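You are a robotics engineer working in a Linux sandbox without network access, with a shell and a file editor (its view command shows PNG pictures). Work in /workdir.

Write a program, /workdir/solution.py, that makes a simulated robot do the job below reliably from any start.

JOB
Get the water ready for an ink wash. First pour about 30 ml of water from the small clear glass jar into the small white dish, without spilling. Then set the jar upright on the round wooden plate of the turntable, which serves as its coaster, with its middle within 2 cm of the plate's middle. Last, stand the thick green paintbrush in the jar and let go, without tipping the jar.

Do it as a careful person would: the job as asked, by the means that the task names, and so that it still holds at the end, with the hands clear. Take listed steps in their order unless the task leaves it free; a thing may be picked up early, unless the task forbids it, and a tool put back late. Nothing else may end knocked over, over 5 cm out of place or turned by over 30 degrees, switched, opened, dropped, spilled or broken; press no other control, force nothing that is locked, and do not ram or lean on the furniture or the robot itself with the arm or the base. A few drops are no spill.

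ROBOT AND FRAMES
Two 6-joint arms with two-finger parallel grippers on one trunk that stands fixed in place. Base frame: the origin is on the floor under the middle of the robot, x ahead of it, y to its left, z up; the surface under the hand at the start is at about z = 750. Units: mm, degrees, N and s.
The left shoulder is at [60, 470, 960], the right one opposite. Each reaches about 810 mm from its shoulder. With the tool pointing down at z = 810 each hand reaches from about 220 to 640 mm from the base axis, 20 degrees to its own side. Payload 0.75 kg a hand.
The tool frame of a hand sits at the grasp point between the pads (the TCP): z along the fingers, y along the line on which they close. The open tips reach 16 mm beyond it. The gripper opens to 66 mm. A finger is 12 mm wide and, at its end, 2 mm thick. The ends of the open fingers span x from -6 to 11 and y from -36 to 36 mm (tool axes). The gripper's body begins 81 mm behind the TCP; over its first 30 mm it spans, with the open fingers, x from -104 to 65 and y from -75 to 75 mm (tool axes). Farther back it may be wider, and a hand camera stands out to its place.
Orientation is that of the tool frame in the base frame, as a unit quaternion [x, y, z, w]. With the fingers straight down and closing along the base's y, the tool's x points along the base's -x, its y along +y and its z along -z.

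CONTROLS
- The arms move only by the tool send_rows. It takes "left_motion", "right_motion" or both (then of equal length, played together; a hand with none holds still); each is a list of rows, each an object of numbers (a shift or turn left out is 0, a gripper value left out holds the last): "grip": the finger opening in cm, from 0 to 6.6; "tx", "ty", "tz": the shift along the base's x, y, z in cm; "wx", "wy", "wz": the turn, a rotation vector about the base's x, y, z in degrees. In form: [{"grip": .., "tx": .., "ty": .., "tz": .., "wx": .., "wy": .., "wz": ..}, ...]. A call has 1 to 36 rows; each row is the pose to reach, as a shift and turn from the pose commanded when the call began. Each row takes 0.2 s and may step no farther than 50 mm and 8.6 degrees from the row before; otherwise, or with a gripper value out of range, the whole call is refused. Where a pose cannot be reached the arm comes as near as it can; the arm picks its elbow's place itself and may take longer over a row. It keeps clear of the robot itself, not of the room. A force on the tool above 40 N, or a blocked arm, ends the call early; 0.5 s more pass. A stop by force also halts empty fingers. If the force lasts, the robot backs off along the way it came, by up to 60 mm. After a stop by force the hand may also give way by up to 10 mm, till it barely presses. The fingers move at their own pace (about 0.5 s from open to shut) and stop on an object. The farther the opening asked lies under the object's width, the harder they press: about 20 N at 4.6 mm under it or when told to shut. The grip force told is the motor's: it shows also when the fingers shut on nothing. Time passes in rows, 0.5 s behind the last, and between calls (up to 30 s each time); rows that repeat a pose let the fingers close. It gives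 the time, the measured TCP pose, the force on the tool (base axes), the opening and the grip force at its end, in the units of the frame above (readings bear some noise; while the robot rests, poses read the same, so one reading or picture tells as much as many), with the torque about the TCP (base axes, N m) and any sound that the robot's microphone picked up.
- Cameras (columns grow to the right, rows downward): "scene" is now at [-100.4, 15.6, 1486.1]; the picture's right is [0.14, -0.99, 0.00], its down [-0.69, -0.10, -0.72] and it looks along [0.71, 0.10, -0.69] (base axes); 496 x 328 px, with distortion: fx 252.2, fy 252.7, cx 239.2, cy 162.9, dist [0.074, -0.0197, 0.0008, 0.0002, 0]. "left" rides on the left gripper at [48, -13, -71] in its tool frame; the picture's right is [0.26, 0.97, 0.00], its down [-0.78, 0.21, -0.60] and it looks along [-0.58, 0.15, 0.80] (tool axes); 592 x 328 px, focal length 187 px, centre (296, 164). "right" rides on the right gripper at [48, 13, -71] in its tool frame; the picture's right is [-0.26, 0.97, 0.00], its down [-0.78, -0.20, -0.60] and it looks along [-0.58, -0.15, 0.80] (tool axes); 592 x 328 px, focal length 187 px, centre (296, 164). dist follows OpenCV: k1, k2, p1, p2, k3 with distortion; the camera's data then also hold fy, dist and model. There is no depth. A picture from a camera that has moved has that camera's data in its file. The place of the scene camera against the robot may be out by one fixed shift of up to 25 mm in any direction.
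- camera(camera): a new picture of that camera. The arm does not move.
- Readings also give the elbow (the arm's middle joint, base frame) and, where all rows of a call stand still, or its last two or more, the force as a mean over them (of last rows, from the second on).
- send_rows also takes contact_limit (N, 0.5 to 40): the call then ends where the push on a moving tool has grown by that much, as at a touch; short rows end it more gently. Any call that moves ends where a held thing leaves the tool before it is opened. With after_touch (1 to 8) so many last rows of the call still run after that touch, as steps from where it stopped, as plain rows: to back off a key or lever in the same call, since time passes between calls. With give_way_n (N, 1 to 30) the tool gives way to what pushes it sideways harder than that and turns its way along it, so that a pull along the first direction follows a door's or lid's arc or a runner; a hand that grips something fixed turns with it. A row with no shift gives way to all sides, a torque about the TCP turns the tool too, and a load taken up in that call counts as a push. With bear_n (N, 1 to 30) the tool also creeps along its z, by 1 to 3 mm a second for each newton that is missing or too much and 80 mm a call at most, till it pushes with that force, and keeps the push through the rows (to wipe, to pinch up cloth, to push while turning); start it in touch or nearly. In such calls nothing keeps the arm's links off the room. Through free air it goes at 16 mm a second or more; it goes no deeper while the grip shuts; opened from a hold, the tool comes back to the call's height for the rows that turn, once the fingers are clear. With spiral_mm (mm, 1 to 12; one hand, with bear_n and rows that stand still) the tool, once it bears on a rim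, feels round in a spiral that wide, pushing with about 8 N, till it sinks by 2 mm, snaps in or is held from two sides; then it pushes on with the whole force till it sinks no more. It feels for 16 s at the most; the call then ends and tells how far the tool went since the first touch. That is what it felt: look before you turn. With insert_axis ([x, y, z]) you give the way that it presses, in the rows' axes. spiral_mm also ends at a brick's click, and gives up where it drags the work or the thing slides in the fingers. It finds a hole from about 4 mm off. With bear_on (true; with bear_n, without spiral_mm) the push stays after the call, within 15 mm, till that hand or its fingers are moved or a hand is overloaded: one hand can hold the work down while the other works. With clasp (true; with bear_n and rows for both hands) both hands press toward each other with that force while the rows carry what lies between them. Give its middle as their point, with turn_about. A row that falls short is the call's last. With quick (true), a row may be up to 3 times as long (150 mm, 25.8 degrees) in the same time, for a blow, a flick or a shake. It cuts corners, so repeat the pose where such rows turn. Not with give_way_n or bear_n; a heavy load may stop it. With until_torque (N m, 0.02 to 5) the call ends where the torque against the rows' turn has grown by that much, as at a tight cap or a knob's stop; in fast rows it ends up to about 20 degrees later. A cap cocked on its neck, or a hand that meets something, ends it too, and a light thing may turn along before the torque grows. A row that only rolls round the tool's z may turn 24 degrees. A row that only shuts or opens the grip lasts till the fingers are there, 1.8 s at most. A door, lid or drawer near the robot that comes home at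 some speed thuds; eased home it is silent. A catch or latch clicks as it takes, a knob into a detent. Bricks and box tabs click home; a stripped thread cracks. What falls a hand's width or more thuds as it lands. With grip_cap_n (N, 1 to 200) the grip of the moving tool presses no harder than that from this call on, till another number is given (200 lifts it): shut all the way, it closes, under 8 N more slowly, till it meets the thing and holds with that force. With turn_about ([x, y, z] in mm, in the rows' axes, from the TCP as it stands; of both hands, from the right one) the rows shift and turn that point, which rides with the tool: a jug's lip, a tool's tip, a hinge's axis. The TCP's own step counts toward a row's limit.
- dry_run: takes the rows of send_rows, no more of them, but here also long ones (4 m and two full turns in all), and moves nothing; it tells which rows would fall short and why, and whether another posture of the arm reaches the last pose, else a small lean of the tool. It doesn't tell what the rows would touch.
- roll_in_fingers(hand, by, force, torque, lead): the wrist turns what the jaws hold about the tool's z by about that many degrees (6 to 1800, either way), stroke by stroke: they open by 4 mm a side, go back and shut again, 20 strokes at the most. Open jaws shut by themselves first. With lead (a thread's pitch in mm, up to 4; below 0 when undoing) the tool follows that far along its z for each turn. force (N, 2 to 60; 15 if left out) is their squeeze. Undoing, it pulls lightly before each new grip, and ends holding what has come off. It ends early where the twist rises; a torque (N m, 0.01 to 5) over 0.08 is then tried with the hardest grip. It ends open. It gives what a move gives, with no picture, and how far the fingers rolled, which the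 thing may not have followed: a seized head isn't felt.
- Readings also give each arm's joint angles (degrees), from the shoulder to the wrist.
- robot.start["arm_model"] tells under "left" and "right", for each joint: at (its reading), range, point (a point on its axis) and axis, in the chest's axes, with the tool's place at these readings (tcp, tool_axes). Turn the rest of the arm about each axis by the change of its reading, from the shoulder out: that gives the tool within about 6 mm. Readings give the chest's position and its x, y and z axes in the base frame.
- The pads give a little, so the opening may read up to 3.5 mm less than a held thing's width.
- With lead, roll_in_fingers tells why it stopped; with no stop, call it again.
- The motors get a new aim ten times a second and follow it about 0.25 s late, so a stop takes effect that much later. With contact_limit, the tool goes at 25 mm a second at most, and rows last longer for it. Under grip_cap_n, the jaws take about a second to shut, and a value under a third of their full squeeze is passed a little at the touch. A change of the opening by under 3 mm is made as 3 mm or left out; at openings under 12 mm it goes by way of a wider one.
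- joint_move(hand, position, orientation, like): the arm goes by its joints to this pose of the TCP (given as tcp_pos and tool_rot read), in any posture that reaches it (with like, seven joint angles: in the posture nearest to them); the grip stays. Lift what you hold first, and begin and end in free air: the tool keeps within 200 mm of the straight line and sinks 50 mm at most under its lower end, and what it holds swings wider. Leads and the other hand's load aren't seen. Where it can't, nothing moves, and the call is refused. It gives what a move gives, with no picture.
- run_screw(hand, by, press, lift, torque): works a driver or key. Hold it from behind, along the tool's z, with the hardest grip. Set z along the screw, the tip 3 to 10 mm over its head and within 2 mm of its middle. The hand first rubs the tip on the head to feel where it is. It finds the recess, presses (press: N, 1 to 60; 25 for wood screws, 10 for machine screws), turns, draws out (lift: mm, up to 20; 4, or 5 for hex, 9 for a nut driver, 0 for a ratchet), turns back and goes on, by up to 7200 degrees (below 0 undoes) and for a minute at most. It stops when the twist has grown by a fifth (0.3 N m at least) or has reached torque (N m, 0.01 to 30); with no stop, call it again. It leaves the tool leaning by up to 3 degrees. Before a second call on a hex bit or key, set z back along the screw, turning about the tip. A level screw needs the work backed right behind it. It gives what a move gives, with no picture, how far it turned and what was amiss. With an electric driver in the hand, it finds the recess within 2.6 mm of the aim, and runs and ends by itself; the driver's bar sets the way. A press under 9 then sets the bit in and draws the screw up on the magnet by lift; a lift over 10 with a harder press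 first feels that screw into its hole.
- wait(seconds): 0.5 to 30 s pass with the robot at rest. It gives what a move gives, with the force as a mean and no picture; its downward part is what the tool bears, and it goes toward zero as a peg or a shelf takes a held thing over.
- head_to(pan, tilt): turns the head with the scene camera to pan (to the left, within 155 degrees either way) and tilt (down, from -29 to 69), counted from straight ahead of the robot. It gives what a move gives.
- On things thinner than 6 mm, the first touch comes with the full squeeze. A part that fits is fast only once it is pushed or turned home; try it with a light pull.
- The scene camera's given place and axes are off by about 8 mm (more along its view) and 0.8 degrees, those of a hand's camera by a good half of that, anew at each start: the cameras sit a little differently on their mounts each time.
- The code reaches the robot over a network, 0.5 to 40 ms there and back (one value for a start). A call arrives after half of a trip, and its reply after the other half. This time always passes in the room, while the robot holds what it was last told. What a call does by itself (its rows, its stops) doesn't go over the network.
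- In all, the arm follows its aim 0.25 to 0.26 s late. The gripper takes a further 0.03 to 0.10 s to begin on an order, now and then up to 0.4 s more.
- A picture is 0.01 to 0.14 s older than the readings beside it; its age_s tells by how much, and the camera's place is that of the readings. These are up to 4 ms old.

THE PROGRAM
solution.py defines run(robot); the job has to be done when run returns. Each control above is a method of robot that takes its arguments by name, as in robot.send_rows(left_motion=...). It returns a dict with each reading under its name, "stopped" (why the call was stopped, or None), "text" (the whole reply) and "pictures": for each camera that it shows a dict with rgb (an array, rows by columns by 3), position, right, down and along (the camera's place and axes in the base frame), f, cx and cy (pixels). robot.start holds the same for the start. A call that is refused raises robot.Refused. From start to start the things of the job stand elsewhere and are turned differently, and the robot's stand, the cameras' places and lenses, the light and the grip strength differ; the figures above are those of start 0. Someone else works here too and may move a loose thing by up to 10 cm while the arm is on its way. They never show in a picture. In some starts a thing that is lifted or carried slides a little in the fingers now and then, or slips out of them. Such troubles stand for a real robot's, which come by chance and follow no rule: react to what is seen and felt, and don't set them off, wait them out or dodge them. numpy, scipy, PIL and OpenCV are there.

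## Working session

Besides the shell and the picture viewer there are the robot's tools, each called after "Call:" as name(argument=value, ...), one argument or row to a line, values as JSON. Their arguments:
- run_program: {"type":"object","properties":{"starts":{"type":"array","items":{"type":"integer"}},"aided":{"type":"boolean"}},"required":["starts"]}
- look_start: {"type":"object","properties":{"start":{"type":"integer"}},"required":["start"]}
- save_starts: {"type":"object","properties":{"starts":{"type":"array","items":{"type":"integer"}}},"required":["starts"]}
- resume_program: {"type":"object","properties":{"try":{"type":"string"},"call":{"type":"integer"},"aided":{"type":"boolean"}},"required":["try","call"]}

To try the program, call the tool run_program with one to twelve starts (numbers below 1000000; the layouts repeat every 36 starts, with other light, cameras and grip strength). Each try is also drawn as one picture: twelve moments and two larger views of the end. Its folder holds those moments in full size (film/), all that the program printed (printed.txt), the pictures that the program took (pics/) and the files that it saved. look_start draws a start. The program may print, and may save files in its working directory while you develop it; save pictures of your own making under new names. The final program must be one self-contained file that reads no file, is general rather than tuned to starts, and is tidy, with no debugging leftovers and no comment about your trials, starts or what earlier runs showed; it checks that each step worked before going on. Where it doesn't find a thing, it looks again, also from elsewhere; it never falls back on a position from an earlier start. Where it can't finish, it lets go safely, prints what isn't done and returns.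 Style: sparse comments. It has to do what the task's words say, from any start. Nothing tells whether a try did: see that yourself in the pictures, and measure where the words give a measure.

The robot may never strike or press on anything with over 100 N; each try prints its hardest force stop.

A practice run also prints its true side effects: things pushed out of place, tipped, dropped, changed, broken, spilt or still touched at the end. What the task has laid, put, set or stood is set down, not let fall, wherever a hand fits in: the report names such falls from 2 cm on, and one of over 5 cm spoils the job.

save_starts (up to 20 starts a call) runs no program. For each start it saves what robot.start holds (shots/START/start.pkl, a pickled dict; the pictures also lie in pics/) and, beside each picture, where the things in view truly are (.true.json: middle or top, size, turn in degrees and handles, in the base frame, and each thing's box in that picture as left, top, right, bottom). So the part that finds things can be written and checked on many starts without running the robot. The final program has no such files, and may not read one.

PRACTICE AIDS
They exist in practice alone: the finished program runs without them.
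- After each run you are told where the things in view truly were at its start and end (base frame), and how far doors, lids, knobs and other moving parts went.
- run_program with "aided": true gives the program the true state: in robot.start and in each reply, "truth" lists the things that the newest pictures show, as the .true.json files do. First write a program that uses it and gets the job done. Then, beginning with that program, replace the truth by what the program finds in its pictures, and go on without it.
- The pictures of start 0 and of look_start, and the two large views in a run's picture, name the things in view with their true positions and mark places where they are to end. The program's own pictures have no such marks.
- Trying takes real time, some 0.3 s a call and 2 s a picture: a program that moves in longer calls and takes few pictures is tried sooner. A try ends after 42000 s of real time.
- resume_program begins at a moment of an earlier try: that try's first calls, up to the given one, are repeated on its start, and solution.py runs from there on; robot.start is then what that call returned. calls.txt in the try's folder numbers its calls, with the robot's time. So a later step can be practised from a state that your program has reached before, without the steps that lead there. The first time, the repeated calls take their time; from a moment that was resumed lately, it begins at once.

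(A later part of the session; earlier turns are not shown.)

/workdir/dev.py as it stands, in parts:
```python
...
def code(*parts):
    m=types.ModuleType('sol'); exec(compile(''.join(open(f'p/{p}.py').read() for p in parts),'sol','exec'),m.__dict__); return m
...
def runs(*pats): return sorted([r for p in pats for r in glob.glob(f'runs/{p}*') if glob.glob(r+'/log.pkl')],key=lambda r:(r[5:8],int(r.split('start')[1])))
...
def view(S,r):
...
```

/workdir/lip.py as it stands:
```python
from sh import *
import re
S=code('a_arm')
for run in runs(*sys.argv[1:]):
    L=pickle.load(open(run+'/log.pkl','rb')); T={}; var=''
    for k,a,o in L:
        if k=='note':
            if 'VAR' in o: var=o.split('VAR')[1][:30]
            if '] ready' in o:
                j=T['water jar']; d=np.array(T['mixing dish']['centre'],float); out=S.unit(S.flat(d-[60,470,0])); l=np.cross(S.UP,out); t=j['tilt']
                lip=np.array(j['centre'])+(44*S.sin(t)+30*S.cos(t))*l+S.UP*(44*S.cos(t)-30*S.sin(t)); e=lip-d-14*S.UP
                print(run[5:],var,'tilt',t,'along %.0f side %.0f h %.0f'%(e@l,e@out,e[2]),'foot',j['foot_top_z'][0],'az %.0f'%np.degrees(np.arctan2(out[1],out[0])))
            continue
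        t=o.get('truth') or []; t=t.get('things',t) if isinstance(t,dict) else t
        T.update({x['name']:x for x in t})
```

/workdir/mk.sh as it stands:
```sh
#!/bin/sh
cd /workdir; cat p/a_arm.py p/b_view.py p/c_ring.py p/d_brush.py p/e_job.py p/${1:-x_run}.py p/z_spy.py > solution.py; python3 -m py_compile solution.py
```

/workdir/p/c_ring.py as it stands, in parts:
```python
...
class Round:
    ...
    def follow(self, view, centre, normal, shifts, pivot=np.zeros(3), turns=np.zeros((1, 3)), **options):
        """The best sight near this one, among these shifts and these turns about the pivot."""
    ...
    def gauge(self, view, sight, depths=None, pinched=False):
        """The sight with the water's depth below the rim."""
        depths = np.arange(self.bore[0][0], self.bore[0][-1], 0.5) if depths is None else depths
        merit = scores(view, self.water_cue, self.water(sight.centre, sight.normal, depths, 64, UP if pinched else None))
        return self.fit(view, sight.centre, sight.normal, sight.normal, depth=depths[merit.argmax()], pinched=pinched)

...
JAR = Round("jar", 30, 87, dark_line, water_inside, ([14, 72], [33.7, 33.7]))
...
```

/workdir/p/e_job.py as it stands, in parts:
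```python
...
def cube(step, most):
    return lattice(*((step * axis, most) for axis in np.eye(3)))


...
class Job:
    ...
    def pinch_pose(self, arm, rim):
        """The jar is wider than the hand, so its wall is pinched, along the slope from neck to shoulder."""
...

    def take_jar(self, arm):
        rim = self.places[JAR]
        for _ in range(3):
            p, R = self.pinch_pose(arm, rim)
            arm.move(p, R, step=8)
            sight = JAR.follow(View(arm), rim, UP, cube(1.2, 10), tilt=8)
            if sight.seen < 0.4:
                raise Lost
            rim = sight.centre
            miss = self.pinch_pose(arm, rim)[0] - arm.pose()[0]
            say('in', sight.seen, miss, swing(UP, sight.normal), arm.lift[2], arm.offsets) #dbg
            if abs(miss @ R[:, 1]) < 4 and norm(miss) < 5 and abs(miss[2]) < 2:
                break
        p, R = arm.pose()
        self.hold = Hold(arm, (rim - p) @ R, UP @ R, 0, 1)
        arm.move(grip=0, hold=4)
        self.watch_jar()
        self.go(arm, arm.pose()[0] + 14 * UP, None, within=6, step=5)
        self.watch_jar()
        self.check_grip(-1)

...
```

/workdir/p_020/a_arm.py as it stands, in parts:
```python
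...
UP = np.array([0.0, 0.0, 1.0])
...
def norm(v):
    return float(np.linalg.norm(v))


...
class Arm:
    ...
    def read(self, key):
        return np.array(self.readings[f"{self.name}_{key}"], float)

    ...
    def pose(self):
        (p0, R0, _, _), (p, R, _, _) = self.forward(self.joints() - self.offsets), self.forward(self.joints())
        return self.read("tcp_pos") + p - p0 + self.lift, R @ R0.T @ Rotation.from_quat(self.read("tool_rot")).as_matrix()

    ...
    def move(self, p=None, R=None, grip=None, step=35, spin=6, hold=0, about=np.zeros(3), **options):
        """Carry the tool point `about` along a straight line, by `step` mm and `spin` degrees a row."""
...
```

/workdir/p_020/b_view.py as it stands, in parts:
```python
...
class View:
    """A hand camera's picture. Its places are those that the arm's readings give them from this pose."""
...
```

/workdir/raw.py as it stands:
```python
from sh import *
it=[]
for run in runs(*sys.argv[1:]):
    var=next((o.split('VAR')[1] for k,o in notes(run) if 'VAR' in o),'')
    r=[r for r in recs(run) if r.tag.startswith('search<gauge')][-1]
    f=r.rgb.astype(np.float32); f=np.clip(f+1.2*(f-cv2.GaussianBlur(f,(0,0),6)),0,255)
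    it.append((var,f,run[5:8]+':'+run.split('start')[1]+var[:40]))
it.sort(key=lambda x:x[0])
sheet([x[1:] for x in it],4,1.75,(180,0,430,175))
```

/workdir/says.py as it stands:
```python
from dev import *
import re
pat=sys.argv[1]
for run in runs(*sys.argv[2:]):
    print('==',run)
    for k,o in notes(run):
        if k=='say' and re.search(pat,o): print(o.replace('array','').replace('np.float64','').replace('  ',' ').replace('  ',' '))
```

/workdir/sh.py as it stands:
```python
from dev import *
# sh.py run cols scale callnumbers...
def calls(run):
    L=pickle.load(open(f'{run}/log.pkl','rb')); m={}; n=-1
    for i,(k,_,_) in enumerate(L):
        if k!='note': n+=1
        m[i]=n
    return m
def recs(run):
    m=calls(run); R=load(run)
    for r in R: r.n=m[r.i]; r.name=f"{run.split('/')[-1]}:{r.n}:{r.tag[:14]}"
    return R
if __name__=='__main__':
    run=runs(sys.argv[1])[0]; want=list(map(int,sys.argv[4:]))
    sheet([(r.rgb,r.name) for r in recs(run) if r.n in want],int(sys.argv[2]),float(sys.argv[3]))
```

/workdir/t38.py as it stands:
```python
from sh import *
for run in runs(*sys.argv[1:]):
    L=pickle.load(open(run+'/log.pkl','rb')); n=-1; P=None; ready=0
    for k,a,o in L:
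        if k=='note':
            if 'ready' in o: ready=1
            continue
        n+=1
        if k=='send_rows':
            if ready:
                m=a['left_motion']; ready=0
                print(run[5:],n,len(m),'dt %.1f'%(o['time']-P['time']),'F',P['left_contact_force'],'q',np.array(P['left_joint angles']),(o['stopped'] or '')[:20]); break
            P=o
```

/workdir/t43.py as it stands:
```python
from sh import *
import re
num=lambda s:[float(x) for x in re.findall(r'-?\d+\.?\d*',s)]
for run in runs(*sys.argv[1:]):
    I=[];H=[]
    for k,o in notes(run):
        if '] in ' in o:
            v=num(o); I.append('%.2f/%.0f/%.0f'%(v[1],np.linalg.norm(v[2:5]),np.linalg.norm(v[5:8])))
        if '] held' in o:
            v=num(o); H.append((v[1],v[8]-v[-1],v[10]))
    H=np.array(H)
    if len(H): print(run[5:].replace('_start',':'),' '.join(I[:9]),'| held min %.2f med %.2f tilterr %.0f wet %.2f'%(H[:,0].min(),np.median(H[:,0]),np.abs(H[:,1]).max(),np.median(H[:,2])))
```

```bash
cd /workdir && cat > t44.py <<'E'
from sh import *
S=code('a_arm','b_view','c_ring','d_brush','e_job'); vec=S.vec; UP=S.UP
J=S.Job.__new__(S.Job)
for run in runs(*sys.argv[1:]):
    out=[]
    for r in [r for r in recs(run) if r.tag.startswith('take_jar')][:8]:
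        v=view(S,r); a=v.arm; rim=a.pose()[0].copy()
        for _ in range(4): rim=rim+a.pose()[0]-J.pinch_pose(a,rim)[0]
        o=[]
        for s in (S.JAR.follow(v,rim,UP,S.cube(1.2,10),tilt=8),S.JAR.follow(v,rim,UP,S.cube(1.0,5),tilt=3)):
            w=S.JAR.gauge(v,s,np.arange(33,52,0.5))
            o.append('%.2f/%.0f/%.2f'%(s.seen,S.norm(s.centre-rim),w.wet))
        if o[0][:7]!=o[1][:7]: out.append('%d: '%r.n+' '.join(o))
    print(run[5:].replace('_start',':'),' | '.join(out))
E
python3 t44.py 018_start39 019_start41 020_start55 020_start75 021_start60 021_start57 020_start69 021_start99
```

```text
018:39 23: 0.75/11/0.26 0.52/5/0.27 | 25: 0.89/3/0.52 0.90/3/0.51 | 89: 0.76/3/0.49 0.83/2/0.57
019:41 25: 0.63/2/0.63 0.61/2/0.64 | 27: 0.71/12/0.55 0.64/14/0.56 | 64: 0.76/4/0.38 0.74/4/0.42 | 66: 0.68/4/0.44 0.66/3/0.51 | 68: 0.82/2/0.40 0.80/2/0.43
020:55 74: 0.59/12/0.11 0.68/2/0.46
020:69 23: 0.73/4/0.71 0.71/4/0.81 | 25: 0.85/4/0.58 0.83/4/0.58 | 75: 0.76/2/0.32 0.78/1/0.53
020:75 25: 0.76/6/0.61 0.71/6/0.59
021:57 23: 0.81/2/0.58 0.80/2/0.57 | 73: 0.85/3/0.40 0.86/3/0.39
021:60 21: 0.75/4/0.54 0.73/4/0.49 | 23: 0.80/7/0.66 0.78/7/0.65
021:99 113: 0.92/1/0.59 0.90/1/0.59
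```

```bash
cd /workdir && python3 - <<'E'
def sub(f,a,b):
    s=open(f).read(); assert s.count(a)==1,(a,s.count(a)); open(f,'w').write(s.replace(a,b))
e='p/e_job.py'
sub(e,'''        for _ in range(3):
            p, R = self.pinch_pose(arm, rim)
            arm.move(p, R, step=8)
            sight = JAR.follow(View(arm), rim, UP, cube(1.2, 10), tilt=8)
            if sight.seen < 0.4:
                raise Lost
''','''        for most in (16, 13, 8):
            p, R = self.pinch_pose(arm, rim)
            arm.move(p, R, step=8)
            sight = JAR.follow(View(arm), rim, UP, cube(1.1, 6), tilt=4)
''')
sub(e,'''            if abs(miss @ R[:, 1]) < 4''','''            if sight.seen < 0.45 or norm(miss) > most:
                raise Lost
            if abs(miss @ R[:, 1]) < 4''')
E
./mk.sh x_pour
```

```text
(no output)
```

Call:
run_program(
  starts=[27,63,99,135,171,207],
  aided=true,
)

```text
start 27: the program ran to its end; ended at 84 s after 55 calls; force stops 0; side effects: something was spilt; picture: runs/024_start27/film.png
truly, at the start (base frame, mm): water jar middle [338.0, 121.0, 794.0], turned 48.0 degrees; mixing dish middle [494.0, 99.0, 765.0], turned 2.0 degrees; turntable top [420.0, -100.0, 795.0], turned -90.0 degrees; ink brush middle [420.0, -250.0, 756.0], turned -90.0 degrees; turntable plate middle [420.0, -100.0, 788.0], turned to -0.0 degrees (shut 0.0, open 360.0)
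truly, at the end (base frame, mm): water jar middle [309.0, 34.0, 794.0], turned 43.0 degrees; mixing dish middle [494.0, 99.0, 765.0], turned 2.0 degrees; turntable top [420.0, -100.0, 795.0], turned -90.0 degrees; ink brush middle [420.0, -250.0, 756.0], turned -90.0 degrees; turntable plate middle [420.0, -100.0, 788.0], turned to 0.1 degrees (shut 0.0, open 360.0)
truly, parts that move: turntable plate turns from 0 (shut) to 360 (open) degrees: -0 at the start, -0 to 0.1 on the way, 0.1 at the end

start 63: the program ran to its end; ended at 84 s after 56 calls; force stops 0; side effects: none; picture: runs/024_start63/film.png
truly, at the start (base frame, mm): water jar middle [338.0, 121.0, 794.0], turned 48.0 degrees; mixing dish middle [494.0, 99.0, 765.0], turned 2.0 degrees; turntable top [420.0, -100.0, 795.0], turned -90.0 degrees; ink brush middle [420.0, -250.0, 756.0], turned -90.0 degrees; turntable plate middle [420.0, -100.0, 788.0], turned to -0.0 degrees (shut 0.0, open 360.0)
truly, at the end (base frame, mm): water jar middle [307.0, 26.0, 794.0], turned 38.0 degrees; mixing dish middle [494.0, 99.0, 765.0], turned 2.0 degrees; turntable top [420.0, -100.0, 795.0], turned -91.0 degrees; ink brush middle [420.0, -250.0, 756.0], turned -90.0 degrees; turntable plate middle [420.0, -100.0, 788.0], turned to -1.4 degrees (shut 0.0, open 360.0)
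truly, parts that move: turntable plate turns from 0 (shut) to 360 (open) degrees: -0 at the start, -1.4 to -0 on the way, -1.4 at the end

start 99: the program ran to its end; ended at 84 s after 54 calls; force stops 0; side effects: none; picture: runs/024_start99/film.png
truly, at the start (base frame, mm): water jar middle [338.0, 121.0, 794.0], turned 48.0 degrees; mixing dish middle [494.0, 99.0, 765.0], turned 2.0 degrees; turntable top [420.0, -100.0, 795.0], turned -90.0 degrees; ink brush middle [420.0, -250.0, 756.0], turned -90.0 degrees; turntable plate middle [420.0, -100.0, 788.0], turned to -0.0 degrees (shut 0.0, open 360.0)
truly, at the end (base frame, mm): water jar middle [310.0, 36.0, 794.0], turned 42.0 degrees; mixing dish middle [494.0, 99.0, 765.0], turned 2.0 degrees; turntable top [420.0, -100.0, 795.0], turned -90.0 degrees; ink brush middle [420.0, -250.0, 756.0], turned -90.0 degrees; turntable plate middle [420.0, -100.0, 788.0], turned to -0.0 degrees (shut 0.0, open 360.0)
truly, parts that move: turntable plate turns from 0 (shut) to 360 (open) degrees: -0 at the start, -0 to -0 on the way, -0 at the end

start 135: the program ran to its end; ended at 84 s after 57 calls; force stops 0; side effects: none; picture: runs/024_start135/film.png
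truly, at the start (base frame, mm): water jar middle [338.0, 121.0, 794.0], turned 48.0 degrees; mixing dish middle [494.0, 99.0, 765.0], turned 2.0 degrees; turntable top [420.0, -100.0, 795.0], turned -90.0 degrees; ink brush middle [420.0, -250.0, 756.0], turned -90.0 degrees; turntable plate middle [420.0, -100.0, 788.0], turned to -0.0 degrees (shut 0.0, open 360.0)
truly, at the end (base frame, mm): water jar middle [308.0, 31.0, 794.0], turned 34.0 degrees; mixing dish middle [494.0, 99.0, 765.0], turned 2.0 degrees; turntable top [420.0, -100.0, 795.0], turned -91.0 degrees; ink brush middle [420.0, -250.0, 756.0], turned -90.0 degrees; turntable plate middle [420.0, -100.0, 788.0], turned to -0.5 degrees (shut 0.0, open 360.0)
truly, parts that move: turntable plate turns from 0 (shut) to 360 (open) degrees: -0 at the start, -0.5 to -0 on the way, -0.5 at the end

start 171: the program ran to its end; ended at 144 s after 96 calls; force stops 0; side effects: spilled 5 ml or g; something was spilt; picture: runs/024_start171/film.png
truly, at the start (base frame, mm): water jar middle [338.0, 121.0, 794.0], turned 48.0 degrees; mixing dish middle [494.0, 99.0, 765.0], turned 2.0 degrees; turntable top [420.0, -100.0, 795.0], turned -90.0 degrees; ink brush middle [420.0, -250.0, 756.0], turned -90.0 degrees; turntable plate middle [420.0, -100.0, 788.0], turned to -0.0 degrees (shut 0.0, open 360.0); ruler middle [710.0, -255.0, 751.0], turned 2.0 degrees; dip pen middle [715.0, -127.0, 754.0], turned 95.0 degrees
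truly, at the end (base frame, mm): water jar middle [309.0, 27.0, 794.0], turned 48.0 degrees; mixing dish middle [494.0, 99.0, 765.0], turned 2.0 degrees; turntable top [420.0, -100.0, 795.0], turned -90.0 degrees; ink brush middle [420.0, -250.0, 756.0], turned -90.0 degrees; turntable plate middle [420.0, -100.0, 788.0], turned to -0.0 degrees (shut 0.0, open 360.0)
truly, parts that move: turntable plate turns from 0 (shut) to 360 (open) degrees: -0 at the start, -0 to -0 on the way, -0 at the end

start 207: the program ran to its end; ended at 84 s after 55 calls; force stops 0; side effects: none; picture: runs/024_start207/film.png
truly, at the start (base frame, mm): water jar middle [338.0, 121.0, 794.0], turned 48.0 degrees; mixing dish middle [494.0, 99.0, 765.0], turned 2.0 degrees; turntable top [420.0, -100.0, 795.0], turned -90.0 degrees; ink brush middle [420.0, -250.0, 756.0], turned -90.0 degrees; turntable plate middle [420.0, -100.0, 788.0], turned to -0.0 degrees (shut 0.0, open 360.0)
truly, at the end (base frame, mm): water jar middle [306.0, 30.0, 794.0], turned 42.0 degrees; mixing dish middle [494.0, 99.0, 765.0], turned 2.0 degrees; turntable top [420.0, -100.0, 795.0], turned -91.0 degrees; ink brush middle [420.0, -250.0, 756.0], turned -90.0 degrees; turntable plate middle [420.0, -100.0, 788.0], turned to -0.7 degrees (shut 0.0, open 360.0)
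truly, parts that move: turntable plate turns from 0 (shut) to 360 (open) degrees: -0 at the start, -0.7 to -0 on the way, -0.7 at the end
```

```bash
cd /workdir && python3 says.py 'yaw|GAUGE' 024 | tr '\n' ' '; echo; python3 t43.py 024; python3 t38.py 024; python3 lip.py 024; rm -f v/a.png; python3 raw.py 024 023_start27 023_start135 023_start64 023_start65 023_start66 023_start67
```

```text
== runs/024_start27 [25] yaw 10 [53] GAUGE 0.99 11.89 29.14 == runs/024_start63 [25] yaw 8 [54] GAUGE 1.00 11.88 29.18 == runs/024_start99 [25] yaw 10 [52] GAUGE 0.99 12.10 28.32 == runs/024_start135 [27] yaw 10 [55] GAUGE 0.97 12.11 28.29 == runs/024_start171 [25] yaw 10 [53] GAUGE 0.96 13.75 22.05 [69] yaw 16 [94] GAUGE 0.99 12.67 26.12 == runs/024_start207 [25] yaw 8 [53] GAUGE 1.00 11.64 30.12 
024:27 0.83/2/1 | held min 0.63 med 0.64 tilterr 3 wet 0.55
024:63 0.78/1/4 | held min 0.59 med 0.61 tilterr 1 wet 0.54
024:99 0.76/3/3 | held min 0.61 med 0.64 tilterr 1 wet 0.64
024:135 0.75/3/2 0.81/1/2 | held min 0.54 med 0.58 tilterr 2 wet 0.56
024:171 0.69/2/3 0.88/1/2 | held min 0.40 med 0.57 tilterr 2 wet 0.56
024:207 0.76/2/2 | held min 0.57 med 0.61 tilterr 2 wet 0.61
024_start27 34 16 dt 3.7 F [-21.7, 10.2, 0.8] q [ 28.1  50.6   0.   68.   67.9  76.4 -34.4] 
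024_start63 36 16 dt 3.8 F [-19.5, 10.5, 1.8] q [ 27.7  50.    0.   71.3  70.1  74.  -37.3] 
024_start99 34 16 dt 3.8 F [-20.2, 10.2, 2.2] q [ 27.9  49.3   0.   70.3  68.5  74.8 -36.4] 
024_start135 38 16 dt 3.7 F [-19.1, 9.1, 1.9] q [ 27.8  47.    0.   74.5  69.5  70.4 -39.7] 
024_start171 36 15 dt 3.5 F [-22.1, 10.5, 1.0] q [ 28.   51.7   0.   64.9  65.3  78.8 -32.9] 
024_start207 35 16 dt 3.7 F [-12.2, 5.2, 1.5] q [ 27.8  50.1   0.   70.8  70.6  74.3 -36.6] 
024_start27  tilt 48 along -18 side -8 h 57 foot 769.0 az -41
024_start63  tilt 48 along -16 side -8 h 49 foot 762.0 az -41
024_start99  tilt 48 along -15 side -9 h 57 foot 769.0 az -41
024_start135  tilt 47 along -14 side -7 h 55 foot 769.0 az -41
024_start171  tilt 46 along -13 side -10 h 59 foot 768.0 az -41
024_start171  tilt 51 along -12 side -18 h 37 foot 751.0 az -41
024_start207  tilt 48 along -16 side -7 h 53 foot 765.0 az -41
```

View /workdir/v/a.png

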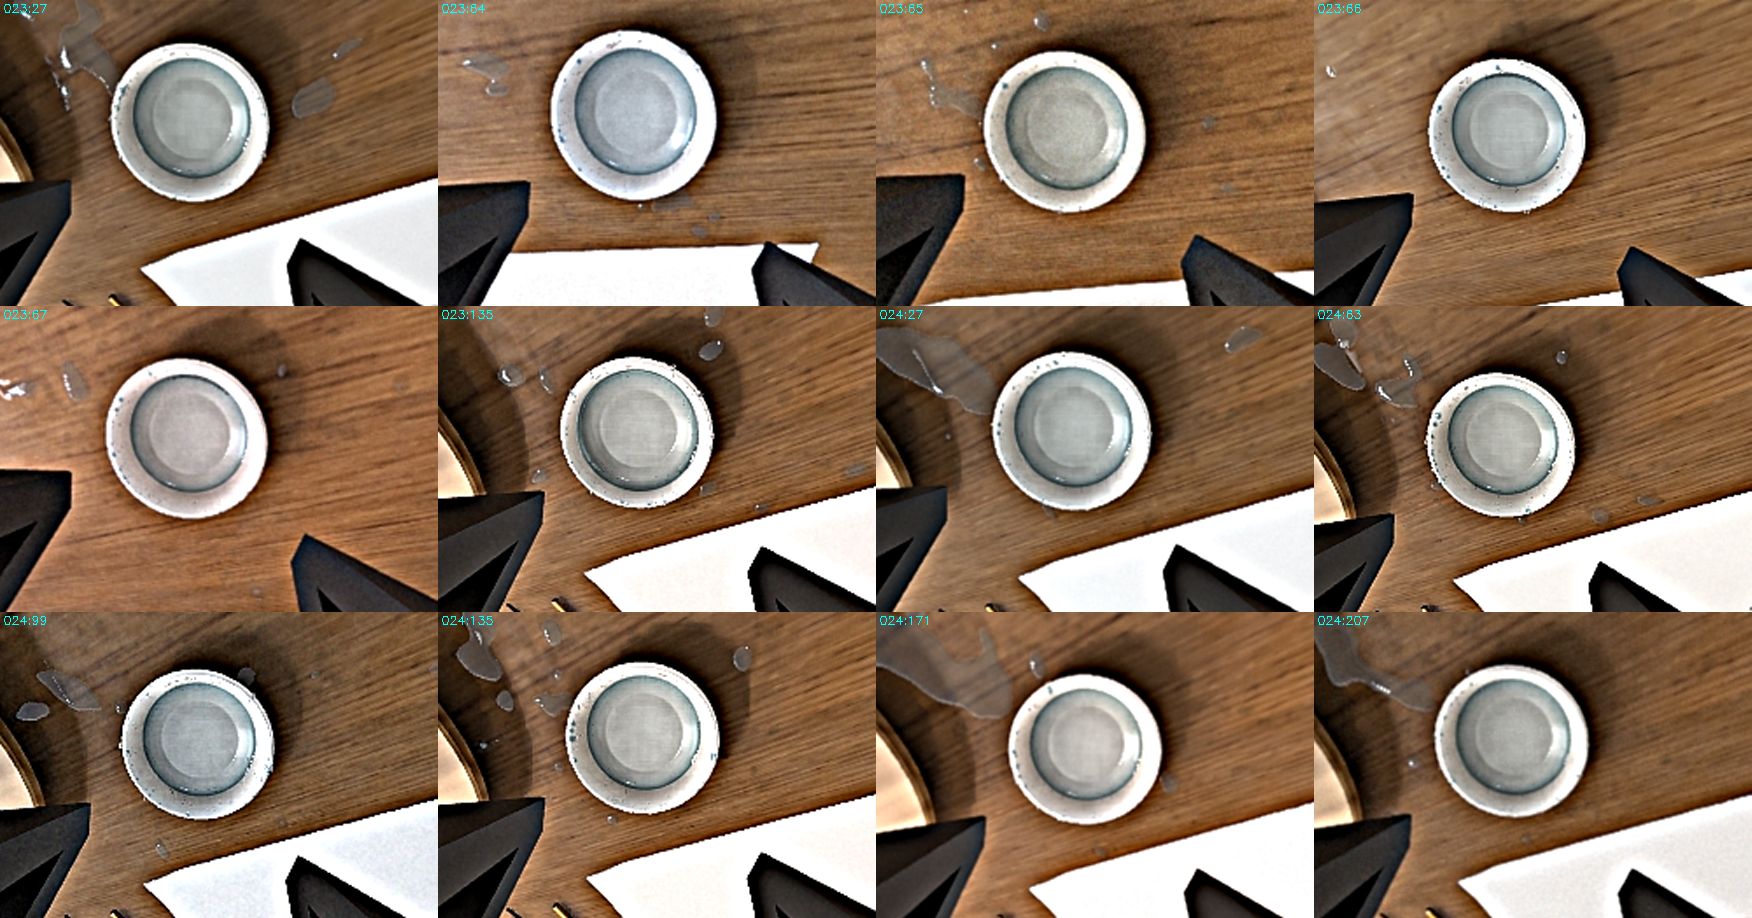

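```bash
cd /workdir && python3 lip.py 021_start5 021_start60 021_start61 021_start62 023_start64 023_start65 023_start66 023_start67; python3 says.py 'GAUGE' 021_start5 021_start60 021_start61 021_start62| tr '\n' ' '; rm -f v/a.png; python3 raw.py 021_start5 021_start60 021_start61 021_start62
```

```text
021_start53  tilt 48 along -14 side 0 h 40 foot 746.0 az -26
021_start56  tilt 48 along -15 side -3 h 37 foot 744.0 az -29
021_start57  tilt 49 along -16 side -0 h 40 foot 752.0 az -26
021_start58  tilt 49 along -15 side 0 h 37 foot 747.0 az -24
021_start59  tilt 49 along -16 side -1 h 37 foot 751.0 az -20
021_start60  tilt 48 along -16 side -1 h 40 foot 746.0 az -30
021_start61  tilt 47 along -15 side 2 h 44 foot 754.0 az -19
021_start62  tilt 50 along -17 side -0 h 36 foot 747.0 az -22
023_start64  tilt 49 along -15 side 1 h 40 foot 749.0 az -21
023_start65  tilt 48 along -16 side -1 h 39 foot 752.0 az -25
023_start65  tilt 52 along -15 side -2 h 38 foot 757.0 az -25
023_start66  tilt 48 along -16 side 0 h 37 foot 744.0 az -34
023_start67  tilt 49 along -14 side -0 h 37 foot 752.0 az -30
== runs/021_start53 [53] GAUGE 1.00 11.75 29.70 == runs/021_start56 [54] GAUGE 0.99 11.53 30.55 == runs/021_start57 [55] GAUGE 1.00 11.64 30.11 == runs/021_start58 [54] GAUGE 0.99 9.92 37.09 == runs/021_start59 [55] GAUGE 1.00 11.80 29.49 == runs/021_start60 [57] GAUGE 1.00 11.79 29.53 == runs/021_start61 [53] GAUGE 1.00 12.39 27.20 == runs/021_start62 [56] GAUGE 1.00 10.86 33.21 
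```

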